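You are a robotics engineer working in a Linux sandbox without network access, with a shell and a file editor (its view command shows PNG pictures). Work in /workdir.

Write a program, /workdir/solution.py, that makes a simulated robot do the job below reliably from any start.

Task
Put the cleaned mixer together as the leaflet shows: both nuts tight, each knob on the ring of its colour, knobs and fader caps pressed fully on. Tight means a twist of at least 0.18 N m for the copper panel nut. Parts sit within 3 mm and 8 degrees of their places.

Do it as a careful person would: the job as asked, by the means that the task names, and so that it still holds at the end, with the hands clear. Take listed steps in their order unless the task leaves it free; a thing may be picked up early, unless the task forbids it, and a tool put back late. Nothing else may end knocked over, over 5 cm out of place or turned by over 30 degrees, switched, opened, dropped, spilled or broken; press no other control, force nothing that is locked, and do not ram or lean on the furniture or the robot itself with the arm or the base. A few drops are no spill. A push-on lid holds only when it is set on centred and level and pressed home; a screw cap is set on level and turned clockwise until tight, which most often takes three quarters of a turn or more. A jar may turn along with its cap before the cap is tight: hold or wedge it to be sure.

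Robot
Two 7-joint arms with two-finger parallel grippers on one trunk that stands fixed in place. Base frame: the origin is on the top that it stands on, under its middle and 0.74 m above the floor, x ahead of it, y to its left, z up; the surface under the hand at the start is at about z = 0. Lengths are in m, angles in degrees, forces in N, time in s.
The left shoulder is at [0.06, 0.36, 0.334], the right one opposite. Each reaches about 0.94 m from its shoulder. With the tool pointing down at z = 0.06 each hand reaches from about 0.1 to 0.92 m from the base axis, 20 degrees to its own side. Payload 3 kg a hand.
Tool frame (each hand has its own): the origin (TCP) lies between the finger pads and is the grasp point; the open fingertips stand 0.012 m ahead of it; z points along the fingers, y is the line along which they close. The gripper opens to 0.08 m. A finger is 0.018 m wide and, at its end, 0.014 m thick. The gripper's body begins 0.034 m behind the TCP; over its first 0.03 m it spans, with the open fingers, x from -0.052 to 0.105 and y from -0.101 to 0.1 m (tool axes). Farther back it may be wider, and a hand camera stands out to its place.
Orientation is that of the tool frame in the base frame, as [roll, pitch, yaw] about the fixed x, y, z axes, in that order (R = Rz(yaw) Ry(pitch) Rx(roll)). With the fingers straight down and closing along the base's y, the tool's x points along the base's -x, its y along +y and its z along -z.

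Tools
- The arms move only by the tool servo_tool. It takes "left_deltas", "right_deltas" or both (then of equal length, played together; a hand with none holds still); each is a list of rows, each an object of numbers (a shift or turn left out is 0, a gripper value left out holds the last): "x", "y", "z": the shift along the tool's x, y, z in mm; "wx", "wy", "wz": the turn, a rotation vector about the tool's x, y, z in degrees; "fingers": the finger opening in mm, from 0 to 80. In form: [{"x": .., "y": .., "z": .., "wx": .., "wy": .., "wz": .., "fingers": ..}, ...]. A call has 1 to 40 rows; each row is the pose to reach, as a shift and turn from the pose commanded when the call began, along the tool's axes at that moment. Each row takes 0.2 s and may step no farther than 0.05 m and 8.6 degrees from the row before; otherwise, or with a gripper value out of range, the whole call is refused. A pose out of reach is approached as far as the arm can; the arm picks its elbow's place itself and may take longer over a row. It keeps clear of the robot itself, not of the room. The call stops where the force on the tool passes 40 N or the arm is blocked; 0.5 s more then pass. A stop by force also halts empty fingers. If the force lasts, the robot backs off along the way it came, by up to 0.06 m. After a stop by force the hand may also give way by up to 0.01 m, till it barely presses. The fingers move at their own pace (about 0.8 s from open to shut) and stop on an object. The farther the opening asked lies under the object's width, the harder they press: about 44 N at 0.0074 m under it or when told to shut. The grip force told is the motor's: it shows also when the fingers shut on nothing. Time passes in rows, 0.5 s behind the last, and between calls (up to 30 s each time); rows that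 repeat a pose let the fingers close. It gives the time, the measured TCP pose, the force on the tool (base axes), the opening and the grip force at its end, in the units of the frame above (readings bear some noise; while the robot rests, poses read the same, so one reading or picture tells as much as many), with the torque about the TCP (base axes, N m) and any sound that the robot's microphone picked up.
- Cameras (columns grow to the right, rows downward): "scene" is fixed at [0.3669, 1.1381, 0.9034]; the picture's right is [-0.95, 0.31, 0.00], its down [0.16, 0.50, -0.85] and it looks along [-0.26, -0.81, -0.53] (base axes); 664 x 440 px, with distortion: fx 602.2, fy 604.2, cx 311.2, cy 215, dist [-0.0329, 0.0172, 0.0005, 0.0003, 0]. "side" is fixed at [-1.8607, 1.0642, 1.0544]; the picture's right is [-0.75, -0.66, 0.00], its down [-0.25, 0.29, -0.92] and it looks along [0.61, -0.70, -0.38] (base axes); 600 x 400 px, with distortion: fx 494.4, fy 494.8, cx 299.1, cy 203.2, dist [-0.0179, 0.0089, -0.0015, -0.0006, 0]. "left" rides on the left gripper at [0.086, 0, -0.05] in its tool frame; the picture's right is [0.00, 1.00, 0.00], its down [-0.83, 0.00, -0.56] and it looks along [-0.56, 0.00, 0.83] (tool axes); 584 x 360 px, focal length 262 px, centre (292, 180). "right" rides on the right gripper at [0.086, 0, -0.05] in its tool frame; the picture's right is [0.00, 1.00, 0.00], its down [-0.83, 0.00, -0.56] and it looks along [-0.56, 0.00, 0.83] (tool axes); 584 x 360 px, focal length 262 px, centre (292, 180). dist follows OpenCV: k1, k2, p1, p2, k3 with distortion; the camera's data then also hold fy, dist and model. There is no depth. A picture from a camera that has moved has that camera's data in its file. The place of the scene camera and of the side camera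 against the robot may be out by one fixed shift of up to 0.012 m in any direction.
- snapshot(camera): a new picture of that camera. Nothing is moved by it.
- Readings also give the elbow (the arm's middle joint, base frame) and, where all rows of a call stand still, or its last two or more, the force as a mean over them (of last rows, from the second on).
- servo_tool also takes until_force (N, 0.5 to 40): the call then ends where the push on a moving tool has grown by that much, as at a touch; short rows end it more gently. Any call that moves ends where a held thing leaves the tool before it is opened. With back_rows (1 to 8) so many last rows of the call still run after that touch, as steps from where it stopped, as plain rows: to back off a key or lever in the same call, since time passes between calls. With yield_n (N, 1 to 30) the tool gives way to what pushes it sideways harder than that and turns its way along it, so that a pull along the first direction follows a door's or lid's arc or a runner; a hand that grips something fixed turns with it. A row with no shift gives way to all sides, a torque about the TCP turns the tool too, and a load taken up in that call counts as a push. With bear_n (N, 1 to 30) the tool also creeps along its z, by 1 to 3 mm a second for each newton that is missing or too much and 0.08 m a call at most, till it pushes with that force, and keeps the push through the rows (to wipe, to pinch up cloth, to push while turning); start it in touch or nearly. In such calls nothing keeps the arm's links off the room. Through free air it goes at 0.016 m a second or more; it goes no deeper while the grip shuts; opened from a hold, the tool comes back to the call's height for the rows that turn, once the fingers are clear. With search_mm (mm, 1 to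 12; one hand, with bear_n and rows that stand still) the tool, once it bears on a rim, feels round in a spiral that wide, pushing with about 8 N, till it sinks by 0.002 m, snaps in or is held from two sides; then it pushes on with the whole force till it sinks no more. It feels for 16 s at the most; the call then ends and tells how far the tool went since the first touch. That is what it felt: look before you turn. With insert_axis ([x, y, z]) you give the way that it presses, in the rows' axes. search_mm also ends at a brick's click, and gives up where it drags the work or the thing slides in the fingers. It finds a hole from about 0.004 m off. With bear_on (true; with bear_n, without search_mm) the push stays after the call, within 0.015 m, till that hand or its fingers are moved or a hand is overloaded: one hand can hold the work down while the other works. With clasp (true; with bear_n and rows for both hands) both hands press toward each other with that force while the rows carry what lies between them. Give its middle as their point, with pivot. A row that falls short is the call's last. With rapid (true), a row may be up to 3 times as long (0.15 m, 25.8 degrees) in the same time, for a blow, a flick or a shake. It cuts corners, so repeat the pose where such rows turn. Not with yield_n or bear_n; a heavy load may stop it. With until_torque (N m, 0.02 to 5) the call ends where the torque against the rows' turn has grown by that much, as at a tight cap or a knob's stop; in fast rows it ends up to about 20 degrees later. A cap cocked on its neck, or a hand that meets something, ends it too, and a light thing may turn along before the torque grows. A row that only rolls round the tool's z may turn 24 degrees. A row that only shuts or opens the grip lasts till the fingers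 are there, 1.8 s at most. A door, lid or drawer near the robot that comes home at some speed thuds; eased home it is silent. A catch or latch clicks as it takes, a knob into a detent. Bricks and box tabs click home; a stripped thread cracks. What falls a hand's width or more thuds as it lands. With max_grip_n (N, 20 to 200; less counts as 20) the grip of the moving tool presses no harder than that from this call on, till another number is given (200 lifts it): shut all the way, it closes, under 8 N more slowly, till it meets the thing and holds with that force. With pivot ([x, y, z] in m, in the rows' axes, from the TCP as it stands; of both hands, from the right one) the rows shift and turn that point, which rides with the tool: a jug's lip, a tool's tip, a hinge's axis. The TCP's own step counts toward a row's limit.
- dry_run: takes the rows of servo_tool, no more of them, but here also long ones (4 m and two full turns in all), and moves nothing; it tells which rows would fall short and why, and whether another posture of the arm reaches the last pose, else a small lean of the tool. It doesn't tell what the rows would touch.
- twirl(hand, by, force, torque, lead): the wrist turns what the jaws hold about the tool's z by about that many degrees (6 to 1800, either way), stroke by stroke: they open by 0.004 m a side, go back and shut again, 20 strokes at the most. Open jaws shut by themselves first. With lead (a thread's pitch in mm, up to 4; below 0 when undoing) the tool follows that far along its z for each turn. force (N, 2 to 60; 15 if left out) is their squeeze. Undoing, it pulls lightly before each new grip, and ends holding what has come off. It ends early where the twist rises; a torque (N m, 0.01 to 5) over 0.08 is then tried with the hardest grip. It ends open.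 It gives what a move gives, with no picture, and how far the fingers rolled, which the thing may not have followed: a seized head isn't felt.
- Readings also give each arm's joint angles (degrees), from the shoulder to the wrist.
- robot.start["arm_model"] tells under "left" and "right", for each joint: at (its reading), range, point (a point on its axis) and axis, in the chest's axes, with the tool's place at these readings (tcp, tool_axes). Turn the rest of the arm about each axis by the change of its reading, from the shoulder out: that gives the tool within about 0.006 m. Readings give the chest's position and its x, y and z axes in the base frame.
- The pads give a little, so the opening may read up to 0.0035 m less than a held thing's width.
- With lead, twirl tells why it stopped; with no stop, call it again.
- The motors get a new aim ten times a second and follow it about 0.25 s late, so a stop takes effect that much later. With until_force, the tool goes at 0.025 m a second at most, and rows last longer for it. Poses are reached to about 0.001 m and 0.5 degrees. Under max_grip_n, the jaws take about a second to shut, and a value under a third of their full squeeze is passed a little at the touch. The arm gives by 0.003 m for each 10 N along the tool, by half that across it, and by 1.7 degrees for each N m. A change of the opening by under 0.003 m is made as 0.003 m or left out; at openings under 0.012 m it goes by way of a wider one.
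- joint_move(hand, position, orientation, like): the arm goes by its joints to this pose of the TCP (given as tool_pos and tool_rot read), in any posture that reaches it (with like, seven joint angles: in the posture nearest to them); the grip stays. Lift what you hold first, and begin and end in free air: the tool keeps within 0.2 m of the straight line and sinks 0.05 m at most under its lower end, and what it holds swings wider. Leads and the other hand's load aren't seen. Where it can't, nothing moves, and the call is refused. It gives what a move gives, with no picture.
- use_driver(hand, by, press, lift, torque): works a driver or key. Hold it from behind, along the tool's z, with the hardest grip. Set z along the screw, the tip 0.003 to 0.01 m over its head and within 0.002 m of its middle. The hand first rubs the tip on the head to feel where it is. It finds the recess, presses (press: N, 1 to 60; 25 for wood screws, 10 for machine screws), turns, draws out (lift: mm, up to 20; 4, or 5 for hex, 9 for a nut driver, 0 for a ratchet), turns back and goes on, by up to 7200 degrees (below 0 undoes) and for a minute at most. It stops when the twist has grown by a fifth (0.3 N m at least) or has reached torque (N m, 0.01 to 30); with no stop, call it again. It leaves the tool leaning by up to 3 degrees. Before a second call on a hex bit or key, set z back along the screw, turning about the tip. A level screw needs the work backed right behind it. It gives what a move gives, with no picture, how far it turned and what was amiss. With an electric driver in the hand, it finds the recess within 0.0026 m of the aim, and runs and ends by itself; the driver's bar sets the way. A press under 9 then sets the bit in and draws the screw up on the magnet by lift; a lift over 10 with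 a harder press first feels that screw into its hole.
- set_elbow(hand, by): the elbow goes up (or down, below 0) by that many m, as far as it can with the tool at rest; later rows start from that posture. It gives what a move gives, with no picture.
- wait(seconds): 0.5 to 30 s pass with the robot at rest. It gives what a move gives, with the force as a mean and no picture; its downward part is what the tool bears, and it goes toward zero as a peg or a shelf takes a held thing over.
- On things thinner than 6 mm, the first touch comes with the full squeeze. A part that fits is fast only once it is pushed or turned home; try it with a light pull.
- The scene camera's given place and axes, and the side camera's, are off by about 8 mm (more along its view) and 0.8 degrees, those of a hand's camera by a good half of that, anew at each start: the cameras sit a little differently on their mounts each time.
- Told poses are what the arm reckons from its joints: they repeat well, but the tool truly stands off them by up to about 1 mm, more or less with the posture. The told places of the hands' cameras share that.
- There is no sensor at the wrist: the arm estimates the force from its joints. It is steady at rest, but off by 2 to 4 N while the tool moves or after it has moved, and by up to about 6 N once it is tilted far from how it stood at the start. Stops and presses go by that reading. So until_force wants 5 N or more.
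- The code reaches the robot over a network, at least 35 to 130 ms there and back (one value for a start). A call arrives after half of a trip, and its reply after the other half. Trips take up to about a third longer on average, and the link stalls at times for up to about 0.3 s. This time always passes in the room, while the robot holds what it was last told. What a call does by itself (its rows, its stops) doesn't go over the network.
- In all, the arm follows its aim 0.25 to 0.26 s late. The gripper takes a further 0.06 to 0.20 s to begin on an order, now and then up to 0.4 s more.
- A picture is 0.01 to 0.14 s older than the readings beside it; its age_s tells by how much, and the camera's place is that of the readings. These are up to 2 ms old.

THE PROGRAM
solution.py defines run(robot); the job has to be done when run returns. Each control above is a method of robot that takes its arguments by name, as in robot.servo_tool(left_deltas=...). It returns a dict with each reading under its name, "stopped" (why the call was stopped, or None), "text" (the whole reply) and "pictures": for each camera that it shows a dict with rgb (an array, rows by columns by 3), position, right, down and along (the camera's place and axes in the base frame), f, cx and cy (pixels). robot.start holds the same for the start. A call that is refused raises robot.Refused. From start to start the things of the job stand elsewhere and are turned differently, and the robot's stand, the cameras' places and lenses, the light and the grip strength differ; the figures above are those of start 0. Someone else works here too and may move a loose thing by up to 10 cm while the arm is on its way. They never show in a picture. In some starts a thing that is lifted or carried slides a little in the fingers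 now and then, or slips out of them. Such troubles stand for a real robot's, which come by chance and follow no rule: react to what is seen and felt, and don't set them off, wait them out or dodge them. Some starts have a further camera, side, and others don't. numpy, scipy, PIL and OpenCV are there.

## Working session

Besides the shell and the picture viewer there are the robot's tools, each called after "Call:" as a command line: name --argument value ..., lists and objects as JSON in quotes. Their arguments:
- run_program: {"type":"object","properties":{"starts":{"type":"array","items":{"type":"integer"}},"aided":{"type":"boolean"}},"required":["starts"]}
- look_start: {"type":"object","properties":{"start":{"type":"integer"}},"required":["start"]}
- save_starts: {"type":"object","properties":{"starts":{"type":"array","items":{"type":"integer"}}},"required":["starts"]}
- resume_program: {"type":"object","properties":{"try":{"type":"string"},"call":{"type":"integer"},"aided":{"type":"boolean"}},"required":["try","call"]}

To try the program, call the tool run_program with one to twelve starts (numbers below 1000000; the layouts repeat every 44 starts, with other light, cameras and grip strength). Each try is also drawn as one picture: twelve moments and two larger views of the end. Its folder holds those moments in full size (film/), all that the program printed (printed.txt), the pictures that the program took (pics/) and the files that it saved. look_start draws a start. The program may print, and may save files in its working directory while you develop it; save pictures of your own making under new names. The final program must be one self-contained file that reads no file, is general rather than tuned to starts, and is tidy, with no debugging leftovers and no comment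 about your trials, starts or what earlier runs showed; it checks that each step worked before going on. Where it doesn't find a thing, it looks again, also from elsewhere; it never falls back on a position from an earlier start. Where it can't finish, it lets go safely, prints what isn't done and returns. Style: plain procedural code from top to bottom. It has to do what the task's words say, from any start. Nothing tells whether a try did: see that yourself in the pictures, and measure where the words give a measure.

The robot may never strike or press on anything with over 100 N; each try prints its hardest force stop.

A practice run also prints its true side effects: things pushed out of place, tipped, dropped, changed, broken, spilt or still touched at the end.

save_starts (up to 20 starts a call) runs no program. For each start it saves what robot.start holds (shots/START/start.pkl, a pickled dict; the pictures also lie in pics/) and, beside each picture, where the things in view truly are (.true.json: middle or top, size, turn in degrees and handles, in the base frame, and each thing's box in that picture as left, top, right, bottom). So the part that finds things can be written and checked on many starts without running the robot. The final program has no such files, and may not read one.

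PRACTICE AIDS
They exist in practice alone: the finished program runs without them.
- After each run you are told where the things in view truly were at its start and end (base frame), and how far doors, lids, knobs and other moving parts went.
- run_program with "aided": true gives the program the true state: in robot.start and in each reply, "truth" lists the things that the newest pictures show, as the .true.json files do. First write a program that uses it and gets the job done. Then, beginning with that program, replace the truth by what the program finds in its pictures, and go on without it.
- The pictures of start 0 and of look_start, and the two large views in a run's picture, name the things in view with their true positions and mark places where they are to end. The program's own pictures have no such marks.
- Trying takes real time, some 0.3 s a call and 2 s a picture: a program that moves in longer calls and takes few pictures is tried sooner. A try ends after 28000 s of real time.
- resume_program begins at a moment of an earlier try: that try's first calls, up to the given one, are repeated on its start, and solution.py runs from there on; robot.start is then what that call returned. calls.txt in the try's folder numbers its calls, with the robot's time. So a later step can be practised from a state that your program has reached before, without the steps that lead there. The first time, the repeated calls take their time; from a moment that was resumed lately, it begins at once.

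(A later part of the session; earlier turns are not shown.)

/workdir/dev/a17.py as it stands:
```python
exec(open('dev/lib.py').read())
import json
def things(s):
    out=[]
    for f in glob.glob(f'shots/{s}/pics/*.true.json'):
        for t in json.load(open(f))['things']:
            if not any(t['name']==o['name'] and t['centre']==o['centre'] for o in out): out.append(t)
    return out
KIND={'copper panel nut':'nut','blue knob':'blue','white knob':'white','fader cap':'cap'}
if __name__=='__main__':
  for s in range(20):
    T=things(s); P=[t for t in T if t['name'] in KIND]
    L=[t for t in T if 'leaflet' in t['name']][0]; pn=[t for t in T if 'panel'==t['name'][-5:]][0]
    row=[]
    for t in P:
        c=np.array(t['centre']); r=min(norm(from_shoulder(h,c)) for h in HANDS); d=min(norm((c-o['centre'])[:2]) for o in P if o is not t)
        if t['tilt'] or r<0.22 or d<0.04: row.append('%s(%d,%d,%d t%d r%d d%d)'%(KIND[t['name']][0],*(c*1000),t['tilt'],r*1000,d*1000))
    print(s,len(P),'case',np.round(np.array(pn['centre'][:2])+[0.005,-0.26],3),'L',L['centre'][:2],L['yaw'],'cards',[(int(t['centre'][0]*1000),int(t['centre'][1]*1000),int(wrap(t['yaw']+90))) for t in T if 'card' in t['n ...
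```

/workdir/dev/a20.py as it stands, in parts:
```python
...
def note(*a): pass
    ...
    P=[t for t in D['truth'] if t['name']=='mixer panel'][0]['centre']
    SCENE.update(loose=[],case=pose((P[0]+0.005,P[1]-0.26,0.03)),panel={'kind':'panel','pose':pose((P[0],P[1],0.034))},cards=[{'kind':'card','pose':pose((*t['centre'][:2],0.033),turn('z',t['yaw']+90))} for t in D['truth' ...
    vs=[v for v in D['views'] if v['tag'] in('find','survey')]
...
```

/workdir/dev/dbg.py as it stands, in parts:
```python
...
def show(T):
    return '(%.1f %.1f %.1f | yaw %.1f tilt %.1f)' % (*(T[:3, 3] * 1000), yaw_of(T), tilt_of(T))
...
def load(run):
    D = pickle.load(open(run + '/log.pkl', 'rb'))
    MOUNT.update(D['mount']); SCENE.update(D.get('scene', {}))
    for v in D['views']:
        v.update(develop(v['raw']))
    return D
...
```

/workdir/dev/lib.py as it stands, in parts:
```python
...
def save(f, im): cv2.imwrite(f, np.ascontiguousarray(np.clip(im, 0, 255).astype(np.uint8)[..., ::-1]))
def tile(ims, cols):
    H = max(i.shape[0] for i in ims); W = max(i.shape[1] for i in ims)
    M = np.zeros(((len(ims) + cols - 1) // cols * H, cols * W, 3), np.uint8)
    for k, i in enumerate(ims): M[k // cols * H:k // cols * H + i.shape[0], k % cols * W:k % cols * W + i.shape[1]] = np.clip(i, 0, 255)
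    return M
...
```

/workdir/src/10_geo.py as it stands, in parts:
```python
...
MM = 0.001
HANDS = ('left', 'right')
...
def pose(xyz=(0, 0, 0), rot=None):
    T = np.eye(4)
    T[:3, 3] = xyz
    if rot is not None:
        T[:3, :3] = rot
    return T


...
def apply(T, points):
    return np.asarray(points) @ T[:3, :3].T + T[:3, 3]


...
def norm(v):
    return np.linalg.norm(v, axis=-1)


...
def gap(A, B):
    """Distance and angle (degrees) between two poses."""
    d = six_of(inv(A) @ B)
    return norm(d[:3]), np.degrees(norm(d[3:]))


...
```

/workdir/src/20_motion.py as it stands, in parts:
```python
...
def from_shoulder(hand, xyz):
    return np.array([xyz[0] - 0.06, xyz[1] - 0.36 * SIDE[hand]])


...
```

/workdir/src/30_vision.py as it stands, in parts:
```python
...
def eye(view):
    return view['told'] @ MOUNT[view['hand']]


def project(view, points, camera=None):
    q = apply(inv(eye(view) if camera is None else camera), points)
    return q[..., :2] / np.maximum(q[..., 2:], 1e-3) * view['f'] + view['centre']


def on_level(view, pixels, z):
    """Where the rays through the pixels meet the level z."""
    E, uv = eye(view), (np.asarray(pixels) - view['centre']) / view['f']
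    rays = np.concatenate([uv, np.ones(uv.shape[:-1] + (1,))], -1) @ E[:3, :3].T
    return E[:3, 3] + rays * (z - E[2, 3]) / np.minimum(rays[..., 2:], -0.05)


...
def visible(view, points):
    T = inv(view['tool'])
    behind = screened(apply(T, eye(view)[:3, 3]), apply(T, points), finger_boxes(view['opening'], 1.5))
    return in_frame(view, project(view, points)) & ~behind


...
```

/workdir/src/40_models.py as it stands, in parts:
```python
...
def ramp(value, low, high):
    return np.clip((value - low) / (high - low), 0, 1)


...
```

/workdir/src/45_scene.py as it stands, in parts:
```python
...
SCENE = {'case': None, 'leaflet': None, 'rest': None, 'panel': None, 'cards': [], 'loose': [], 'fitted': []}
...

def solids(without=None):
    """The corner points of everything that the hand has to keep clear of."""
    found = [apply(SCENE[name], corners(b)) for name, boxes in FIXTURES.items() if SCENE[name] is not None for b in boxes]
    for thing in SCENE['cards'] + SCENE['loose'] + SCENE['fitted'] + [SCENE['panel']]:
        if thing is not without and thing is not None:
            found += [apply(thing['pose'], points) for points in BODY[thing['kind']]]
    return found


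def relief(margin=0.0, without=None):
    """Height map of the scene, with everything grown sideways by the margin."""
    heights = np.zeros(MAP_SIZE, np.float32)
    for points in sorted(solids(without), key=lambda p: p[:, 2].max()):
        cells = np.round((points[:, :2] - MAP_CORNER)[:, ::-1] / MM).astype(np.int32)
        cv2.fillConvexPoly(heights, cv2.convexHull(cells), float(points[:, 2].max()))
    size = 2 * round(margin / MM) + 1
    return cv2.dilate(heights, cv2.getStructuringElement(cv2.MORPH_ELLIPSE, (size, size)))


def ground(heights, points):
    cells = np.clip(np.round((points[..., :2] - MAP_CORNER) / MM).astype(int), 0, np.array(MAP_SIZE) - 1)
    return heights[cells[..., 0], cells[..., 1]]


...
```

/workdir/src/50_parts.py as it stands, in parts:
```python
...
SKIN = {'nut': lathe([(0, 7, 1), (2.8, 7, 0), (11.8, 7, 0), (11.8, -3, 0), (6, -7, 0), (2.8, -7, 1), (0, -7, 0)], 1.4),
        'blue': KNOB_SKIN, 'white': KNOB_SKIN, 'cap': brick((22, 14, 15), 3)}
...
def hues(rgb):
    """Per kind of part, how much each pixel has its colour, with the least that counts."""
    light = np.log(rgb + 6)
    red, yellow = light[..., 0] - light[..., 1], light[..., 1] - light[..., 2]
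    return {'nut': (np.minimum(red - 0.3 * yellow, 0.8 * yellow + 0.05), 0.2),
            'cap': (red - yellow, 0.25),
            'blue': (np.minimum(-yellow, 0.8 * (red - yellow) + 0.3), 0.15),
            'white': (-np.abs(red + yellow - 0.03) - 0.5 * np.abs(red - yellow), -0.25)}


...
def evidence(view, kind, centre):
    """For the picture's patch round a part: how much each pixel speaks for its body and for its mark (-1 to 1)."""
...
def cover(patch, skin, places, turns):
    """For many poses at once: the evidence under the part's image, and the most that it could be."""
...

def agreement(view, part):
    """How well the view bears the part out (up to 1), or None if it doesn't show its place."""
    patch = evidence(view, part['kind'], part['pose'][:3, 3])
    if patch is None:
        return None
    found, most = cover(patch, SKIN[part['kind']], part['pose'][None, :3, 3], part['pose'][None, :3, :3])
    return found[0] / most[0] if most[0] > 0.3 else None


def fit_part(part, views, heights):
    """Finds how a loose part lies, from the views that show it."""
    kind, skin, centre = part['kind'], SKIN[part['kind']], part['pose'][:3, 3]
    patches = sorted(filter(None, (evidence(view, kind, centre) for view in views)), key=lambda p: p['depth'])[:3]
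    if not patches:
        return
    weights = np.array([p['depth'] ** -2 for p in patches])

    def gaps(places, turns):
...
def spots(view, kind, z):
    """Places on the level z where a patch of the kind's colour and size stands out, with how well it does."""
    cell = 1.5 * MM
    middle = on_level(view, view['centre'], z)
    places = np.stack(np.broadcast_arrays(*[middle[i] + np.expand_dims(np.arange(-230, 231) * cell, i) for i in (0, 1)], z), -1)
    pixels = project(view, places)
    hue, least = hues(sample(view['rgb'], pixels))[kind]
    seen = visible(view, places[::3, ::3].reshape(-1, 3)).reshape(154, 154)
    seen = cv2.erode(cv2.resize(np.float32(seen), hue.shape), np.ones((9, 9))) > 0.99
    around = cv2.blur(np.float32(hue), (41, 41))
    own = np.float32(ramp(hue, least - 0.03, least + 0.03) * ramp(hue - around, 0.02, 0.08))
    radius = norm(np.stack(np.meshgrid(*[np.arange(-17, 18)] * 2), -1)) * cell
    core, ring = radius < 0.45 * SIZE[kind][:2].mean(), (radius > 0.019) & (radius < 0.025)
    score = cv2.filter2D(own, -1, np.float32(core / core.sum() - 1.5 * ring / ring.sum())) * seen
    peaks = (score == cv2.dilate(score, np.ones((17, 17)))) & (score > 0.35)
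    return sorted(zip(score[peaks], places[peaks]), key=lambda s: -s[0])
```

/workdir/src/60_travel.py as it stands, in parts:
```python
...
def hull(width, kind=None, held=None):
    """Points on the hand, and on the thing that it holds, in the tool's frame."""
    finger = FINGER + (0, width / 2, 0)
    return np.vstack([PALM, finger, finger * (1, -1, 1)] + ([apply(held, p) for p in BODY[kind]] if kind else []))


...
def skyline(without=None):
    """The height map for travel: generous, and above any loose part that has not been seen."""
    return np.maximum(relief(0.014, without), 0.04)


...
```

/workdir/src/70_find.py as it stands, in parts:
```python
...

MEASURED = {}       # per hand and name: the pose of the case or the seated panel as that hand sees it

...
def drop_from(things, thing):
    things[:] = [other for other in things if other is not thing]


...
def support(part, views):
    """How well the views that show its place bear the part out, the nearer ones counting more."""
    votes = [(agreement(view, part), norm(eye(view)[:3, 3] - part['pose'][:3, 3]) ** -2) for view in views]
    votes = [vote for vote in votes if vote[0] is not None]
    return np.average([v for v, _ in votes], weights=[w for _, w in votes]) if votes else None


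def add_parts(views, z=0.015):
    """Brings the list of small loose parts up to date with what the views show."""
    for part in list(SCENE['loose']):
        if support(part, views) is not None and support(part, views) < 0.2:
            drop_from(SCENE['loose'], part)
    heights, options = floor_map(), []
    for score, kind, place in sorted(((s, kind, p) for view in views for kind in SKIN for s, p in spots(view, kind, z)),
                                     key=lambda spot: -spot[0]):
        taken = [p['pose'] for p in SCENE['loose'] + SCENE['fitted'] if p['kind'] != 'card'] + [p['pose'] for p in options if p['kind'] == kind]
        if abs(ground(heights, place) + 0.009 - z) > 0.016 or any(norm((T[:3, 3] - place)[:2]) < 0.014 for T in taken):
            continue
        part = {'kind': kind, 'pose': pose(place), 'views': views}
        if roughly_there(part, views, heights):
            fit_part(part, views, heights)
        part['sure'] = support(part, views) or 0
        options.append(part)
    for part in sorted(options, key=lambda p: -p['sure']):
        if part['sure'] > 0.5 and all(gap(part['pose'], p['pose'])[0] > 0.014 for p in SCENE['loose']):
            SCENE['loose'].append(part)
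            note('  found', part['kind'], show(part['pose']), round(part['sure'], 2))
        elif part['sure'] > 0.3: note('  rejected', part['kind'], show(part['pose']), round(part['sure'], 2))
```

```bash
cd /workdir && cat > dev/a21.py <<'E'
exec(open('dev/a17.py').read().split("if __name__")[0])
ims=[]
for s in (17,8,2,15,10,6):
    D=load(f'runs/005_start{s}')
    vs=[v for v in D['views'] if v['tag'] in('find','survey')]
    for t in D['truth']:
        if 'nut' not in t['name']: continue
        c=np.array(t['centre'])
        for v in vs:
            if not visible(v,c+np.array([[0,0,0],[0.012,0,0],[-0.012,0,0],[0,0.012,0],[0,-0.012,0]])).all(): continue
            u=project(v,c); crop=cv2.getRectSubPix(v['rgb'],(64,64),tuple(u.tolist()))
            h=hues(crop)['nut'][0]
            L=np.log(crop+6); r=L[...,0]-L[...,1]; y=L[...,1]-L[...,2]
            rr=norm(np.stack(np.meshgrid(*[np.arange(64)-31.5]*2),-1)); k=v['f']/norm(eye(v)[:3,3]-c)*MM
            i=(rr>4*k)&(rr<9*k); o=(rr>18*k)
            sc=[round(float(a),2) for a,p in spots(v,'nut',0.015) if norm((p-c)[:2])<0.015]
            print(s,c,'in r%.2f y%.2f L%3.0f h%.2f | out r%.2f y%.2f L%3.0f h%.2f'%(np.median(r[i]),np.median(y[i]),crop[i].mean(),np.median(h[i]),np.median(r[o]),np.median(y[o]),crop[o].mean(),np.median(h[o])),sc)
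            ims.append(cv2.resize(np.hstack([crop,np.dstack([(h+0.1)*500]*3)]),None,fx=1.5,fy=1.5))
save('pics/m.png',tile(ims,7))
E
python3 dev/a21.py
```

```text
17 [0.26 0.32 0.02] in r0.47 y0.47 L121 h0.33 | out r0.19 y0.25 L123 h0.11 [1.0, 1.0, 1.0, 1.0, 1.0, 1.0, 1.0, 1.0, 1.0, 1.0, 1.0, 1.0, 1.0]
17 [0.26 0.32 0.02] in r0.54 y0.58 L 65 h0.37 | out r0.19 y0.26 L 88 h0.11 [1.0, 1.0, 1.0, 1.0, 1.0, 1.0, 1.0, 1.0, 1.0, 1.0, 1.0, 1.0, 1.0]
17 [0.2  0.11 0.01] in r0.55 y0.59 L 85 h0.37 | out r0.26 y0.28 L132 h0.16 [0.94]
17 [0.2  0.11 0.01] in r0.58 y0.64 L 81 h0.39 | out r0.25 y0.26 L128 h0.16 [0.98]
17 [0.2  0.11 0.01] in r0.58 y0.63 L 71 h0.39 | out r0.30 y0.37 L 92 h0.18 [0.98]
8 [0.17 0.24 0.01] in r0.45 y0.48 L100 h0.31 | out r0.25 y0.36 L 96 h0.13 [1.0, 1.0, 1.0, 1.0]
8 [0.17 0.24 0.01] in r0.41 y0.47 L151 h0.28 | out r0.23 y0.31 L 99 h0.14 [1.0]
8 [0.23 0.07 0.02] in r0.41 y0.45 L126 h0.27 | out r0.12 y0.21 L116 h0.06 [1.0, 1.0]
8 [0.23 0.07 0.02] in r0.00 y0.19 L221 h-0.05 | out r0.12 y0.20 L118 h0.06 []
8 [0.23 0.07 0.02] in r0.47 y0.53 L 64 h0.32 | out r0.13 y0.22 L 80 h0.06 [1.0, 1.0, 1.0, 1.0, 1.0, 1.0]
2 [0.29 0.35 0.02] in r0.44 y0.46 L 95 h0.30 | out r0.11 y0.22 L112 h0.05 [1.0, 1.0, 1.0, 1.0]
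2 [0.29 0.35 0.02] in r0.47 y0.54 L 63 h0.31 | out r0.11 y0.21 L 89 h0.05 [1.0, 1.0, 1.0, 1.0]
2 [0.17 0.17 0.01] in r0.36 y0.42 L156 h0.23 | out r0.19 y0.25 L126 h0.11 [0.91]
2 [0.17 0.17 0.01] in r0.16 y0.32 L197 h0.06 | out r0.17 y0.22 L136 h0.11 []
15 [0.19 0.18 0.01] in r0.57 y0.61 L 67 h0.39 | out r0.23 y0.26 L 97 h0.14 [0.99]
15 [0.19 0.18 0.01] in r0.45 y0.46 L 89 h0.31 | out r0.20 y0.22 L 90 h0.14 [0.91]
15 [ 0.18 -0.12  0.01] in r0.45 y0.45 L 96 h0.31 | out r0.24 y0.34 L105 h0.13 [0.96]
15 [ 0.18 -0.12  0.01] in r0.40 y0.43 L142 h0.27 | out r0.21 y0.24 L101 h0.13 [1.0]
15 [ 0.18 -0.12  0.01] in r0.38 y0.39 L105 h0.26 | out r0.23 y0.32 L 94 h0.12 [0.99]
10 [0.17 0.03 0.01] in r0.37 y0.46 L137 h0.23 | out r0.23 y0.30 L103 h0.14 [0.87]
10 [0.17 0.03 0.01] in r0.43 y0.46 L108 h0.29 | out r0.24 y0.32 L 97 h0.14 [1.0, 1.0]
10 [0.17 0.03 0.01] in r0.12 y0.27 L202 h0.04 | out r0.21 y0.24 L114 h0.14 []
10 [0.17 0.1  0.01] in r0.40 y0.45 L123 h0.26 | out r0.22 y0.28 L109 h0.14 [1.0]
10 [0.17 0.1  0.01] in r0.40 y0.45 L138 h0.26 | out r0.22 y0.27 L107 h0.14 [1.0, 1.0, 1.0]
10 [0.17 0.1  0.01] in r0.40 y0.44 L128 h0.27 | out r0.26 y0.37 L109 h0.15 [1.0]
6 [0.22 0.09 0.02] in r0.41 y0.45 L115 h0.28 | out r0.12 y0.21 L107 h0.06 [1.0, 1.0]
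6 [0.22 0.09 0.02] in r-0.03 y0.10 L212 h-0.06 | out r0.13 y0.20 L105 h0.07 []
6 [0.22 0.09 0.02] in r0.46 y0.52 L 58 h0.31 | out r0.11 y0.20 L 70 h0.05 [1.0, 1.0, 1.0, 1.0, 1.0, 1.0]
6 [0.22 0.34 0.02] in r0.45 y0.48 L 72 h0.31 | out r0.14 y0.23 L 93 h0.08 [1.0]
6 [0.22 0.34 0.02] in r0.46 y0.52 L 61 h0.31 | out r0.13 y0.23 L 79 h0.07 [1.0]
```

View /workdir/pics/m.png

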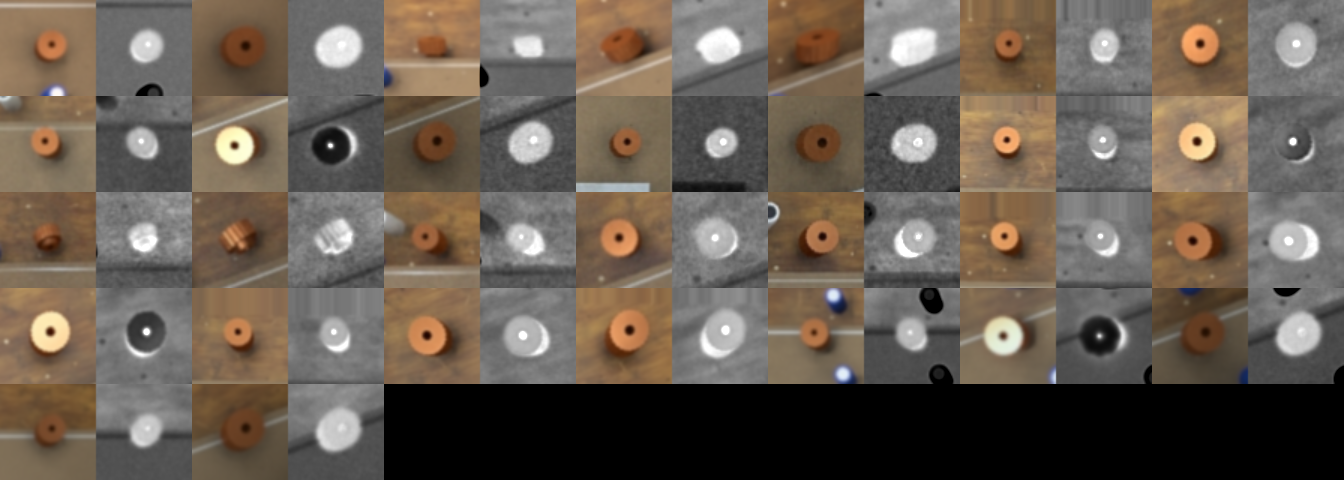

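```bash
cd /workdir && python3 - <<'E'
p='src/50_parts.py'; s=open(p).read()
s=s.replace("""    return {'nut': (np.minimum(red - 0.3 * yellow, 0.8 * yellow + 0.05), 0.2),""","""    glare = ramp(rgb.mean(-1), 155, 190) * ramp(yellow, 0.03, 0.09)
    return {'nut': (np.maximum(np.minimum(red - 0.3 * yellow, 0.8 * yellow + 0.05), 0.32 * glare), 0.2),""")
a=s.index('def agreement'); b=s.index('def fit_part')
s=s[:a]+'''def agreement(view, part):
    """How well the part stands out at its pose in the view (up to 1), or None if the view doesn't show the place."""
    T, skin = part['pose'], SKIN[part['kind']]
    patch = evidence(view, part['kind'], T[:3, 3])
    if patch is None:
        return None
    found, most = cover(patch, skin, T[None, :3, 3], T[None, :3, :3])
    outside = np.ones(patch['seen'].shape, np.uint8)
    cv2.fillConvexPoly(outside, cv2.convexHull(np.int32(np.round(project(view, apply(T, skin[:, :3])) - patch['corner']))), 0)
    away = cv2.distanceTransform(outside, cv2.DIST_L2, 3) * patch['depth'] / view['f']
    ring = (away > 2.5 * MM) & (away < 10 * MM) & (patch['seen'] > 0)
    return found[0] / most[0] - 0.75 * (patch['body'][ring].mean() + 1) if most[0] > 0.3 and ring.any() else None


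'''+s[b:]
s=s.replace("""    peaks = (score == cv2.dilate(score, np.ones((17, 17)))) & (score > 0.35)""","""    score = cv2.GaussianBlur(np.float32(score), (0, 0), 1)
    peaks = (score == cv2.dilate(score, np.ones((17, 17)))) & (score > 0.35)""")
open(p,'w').write(s)
p='src/70_find.py'; s=open(p).read()
a=s.index('def add_parts')
s=s[:a]+'''def add_parts(views, z=0.015):
    """Brings the list of small loose parts up to date with what the views show."""
    for part in list(SCENE['loose']):
        if support(part, views) is not None and support(part, views) < 0.1:
            drop_from(SCENE['loose'], part)
    heights, options = relief(without=SCENE['loose']), []
    sighted = [(score, kind, place, view) for view in views for kind in SKIN for score, place in spots(view, kind, z)]
    for _, kind, place, view in sorted(sighted, key=lambda spot: -spot[0]):
        level = ground(heights, place) + 0.009
        place = on_level(view, project(view, place), level)
        taken = [p for p in SCENE['loose'] + SCENE['fitted'] if p['kind'] != 'card'] + [p for p in options if p['kind'] == kind]
        if abs(level - z) > 0.016 or min(norm(from_shoulder(hand, place)) for hand in HANDS) < 0.1 \\
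                or any(norm((p['pose'][:3, 3] - place)[:2]) < 0.014 for p in taken):
            continue
        part = {'kind': kind, 'pose': pose(place), 'views': views}
        if (support(part, views) or 0) > -0.25:
            fit_part(part, views, heights)
            part['sure'] = support(part, views) or 0
            options.append(part)
    for part in sorted(options, key=lambda p: -p['sure']):
        if part['sure'] > SURE and all(gap(part['pose'], p['pose'])[0] > 0.014 for p in SCENE['loose']):
            SCENE['loose'].append(part)
            note('  found', part['kind'], show(part['pose']), round(part['sure'], 2))
        elif part['sure'] > 0.2: note('  rejected', part['kind'], show(part['pose']), round(part['sure'], 2))
'''
s=s.replace("MEASURED = {} ","SURE = 0.33         # the agreement from which a small part counts as seen\nMEASURED = {} ")
open(p,'w').write(s)
p='src/45_scene.py'; s=open(p).read()
s=s.replace("def solids(without=None)","def solids(without)").replace("if thing is not without and thing is not None:","if thing is not None and not any(thing is other for other in without):").replace("def relief(margin=0.0, without=None)","def relief(margin=0.0, without=())")
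open(p,'w').write(s)
p='src/60_travel.py'; s=open(p).read()
s=s.replace("relief(0.014, without)","relief(0.014, [without])")
open(p,'w').write(s)
p='dev/a20.py'; s=open(p).read()
s=s.replace("(P[0],P[1],0.034)","(P[0],P[1],0.040)")
open(p,'w').write(s)
E
python3 dev/a20.py
```

```text
17 21s n 0.93 e0, n 0.82 e1 T90/51, b 0.66 e1, w 0.47 e1, c 0.80 e1, b 0.85 e1, w 0.67 e0, c 0.77 e1, b 0.84 e0, w 0.51 e1, c 0.60 e1 ['FALSE nut 0.44 [0.07 0.01 0.01]', 'FALSE nut 0.40 [ 0.53 -0.13  0.02]', 'FALSE nut 0.35 [0.53 0.32 0.01]', 'FALSE nut 0.35 [ 0.53 -0.07  0.01]']
8 16s n 0.93 e0, n 0.91 e0, b 0.67 e0, w 0.77 e1, c 0.79 e1, b 0.80 e0, w 0.61 e0, c 0.73 e1, b 1.01 e0, w 0.61 e0, c 0.52 e1 ['FALSE nut 0.35 [ 0.41 -0.58  0.01]']
2 13s n 0.92 e0, n 0.66 e0, b 0.97 e1, w 0.76 e1, c 0.80 e1, b 0.87 e0, w 0.61 e0, c 0.77 e1 T179/90, b 0.55 e0, w 0.48 e0, c 0.40 e1 []
15 16s n 0.56 e0, n 0.61 e0, b 0.60 e2, w 0.65 e0, c 0.78 e1, b 0.76 e0, w 0.69 e1, c 0.71 e1, b 0.66 e1, w 0.66 e1, c 0.71 e1 []
10 13s n 0.59 e1, n 0.51 e1, b 0.71 e1, w 0.69 e0, c 0.85 e2, b 0.91 e1, w 0.67 e0, c 0.75 e1, b 0.93 e0, w 0.49 e1, c 0.77 e1 []
6 19s n 0.75 e1, n 0.87 e1, b 0.80 e0, w 0.55 e1, c 0.79 e1, b 0.74 e1, w 0.68 e1, c 0.75 e1, b 0.88 e0, w 0.54 e1, c 0.74 e1 []
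```

```bash
cd /workdir && ls src && wc -l src/* && sed -n '/^def fit_part/,/^def squared/p' src/50_parts.py | head -8; python3 - <<'E'
exec(open('dev/lib.py').read())
SCENE.update(case=pose((0.415,0,0.03)),leaflet=pose((0.54,0,0)),rest=pose((0.41,0.26,0.0265)),panel={'kind':'panel','pose':pose((0.41,0.26,0.0265))})
for m in (0,0.002,0.014):
    t0=time.time(); H=relief(m); print(m,time.time()-t0)
print(len(hull(0.04)),len(BALL))
E
```

```text
10_geo.py
20_motion.py
30_vision.py
40_models.py
45_scene.py
50_parts.py
60_travel.py
70_find.py
   82 src/10_geo.py
  123 src/20_motion.py
  187 src/30_vision.py
  146 src/40_models.py
   47 src/45_scene.py
  205 src/50_parts.py
  112 src/60_travel.py
  138 src/70_find.py
 1040 total
def fit_part(part, views, heights):
    """Finds how a loose part lies, from the views that show it."""
    kind, skin, centre = part['kind'], SKIN[part['kind']], part['pose'][:3, 3]
    patches = sorted(filter(None, (evidence(view, kind, centre) for view in views)), key=lambda p: p['depth'])[:3]
    if not patches:
        return
    weights = np.array([p['depth'] ** -2 for p in patches])

0 0.012730836868286133
0.002 0.01417231559753418
0.014 0.06324124336242676
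455 121
```

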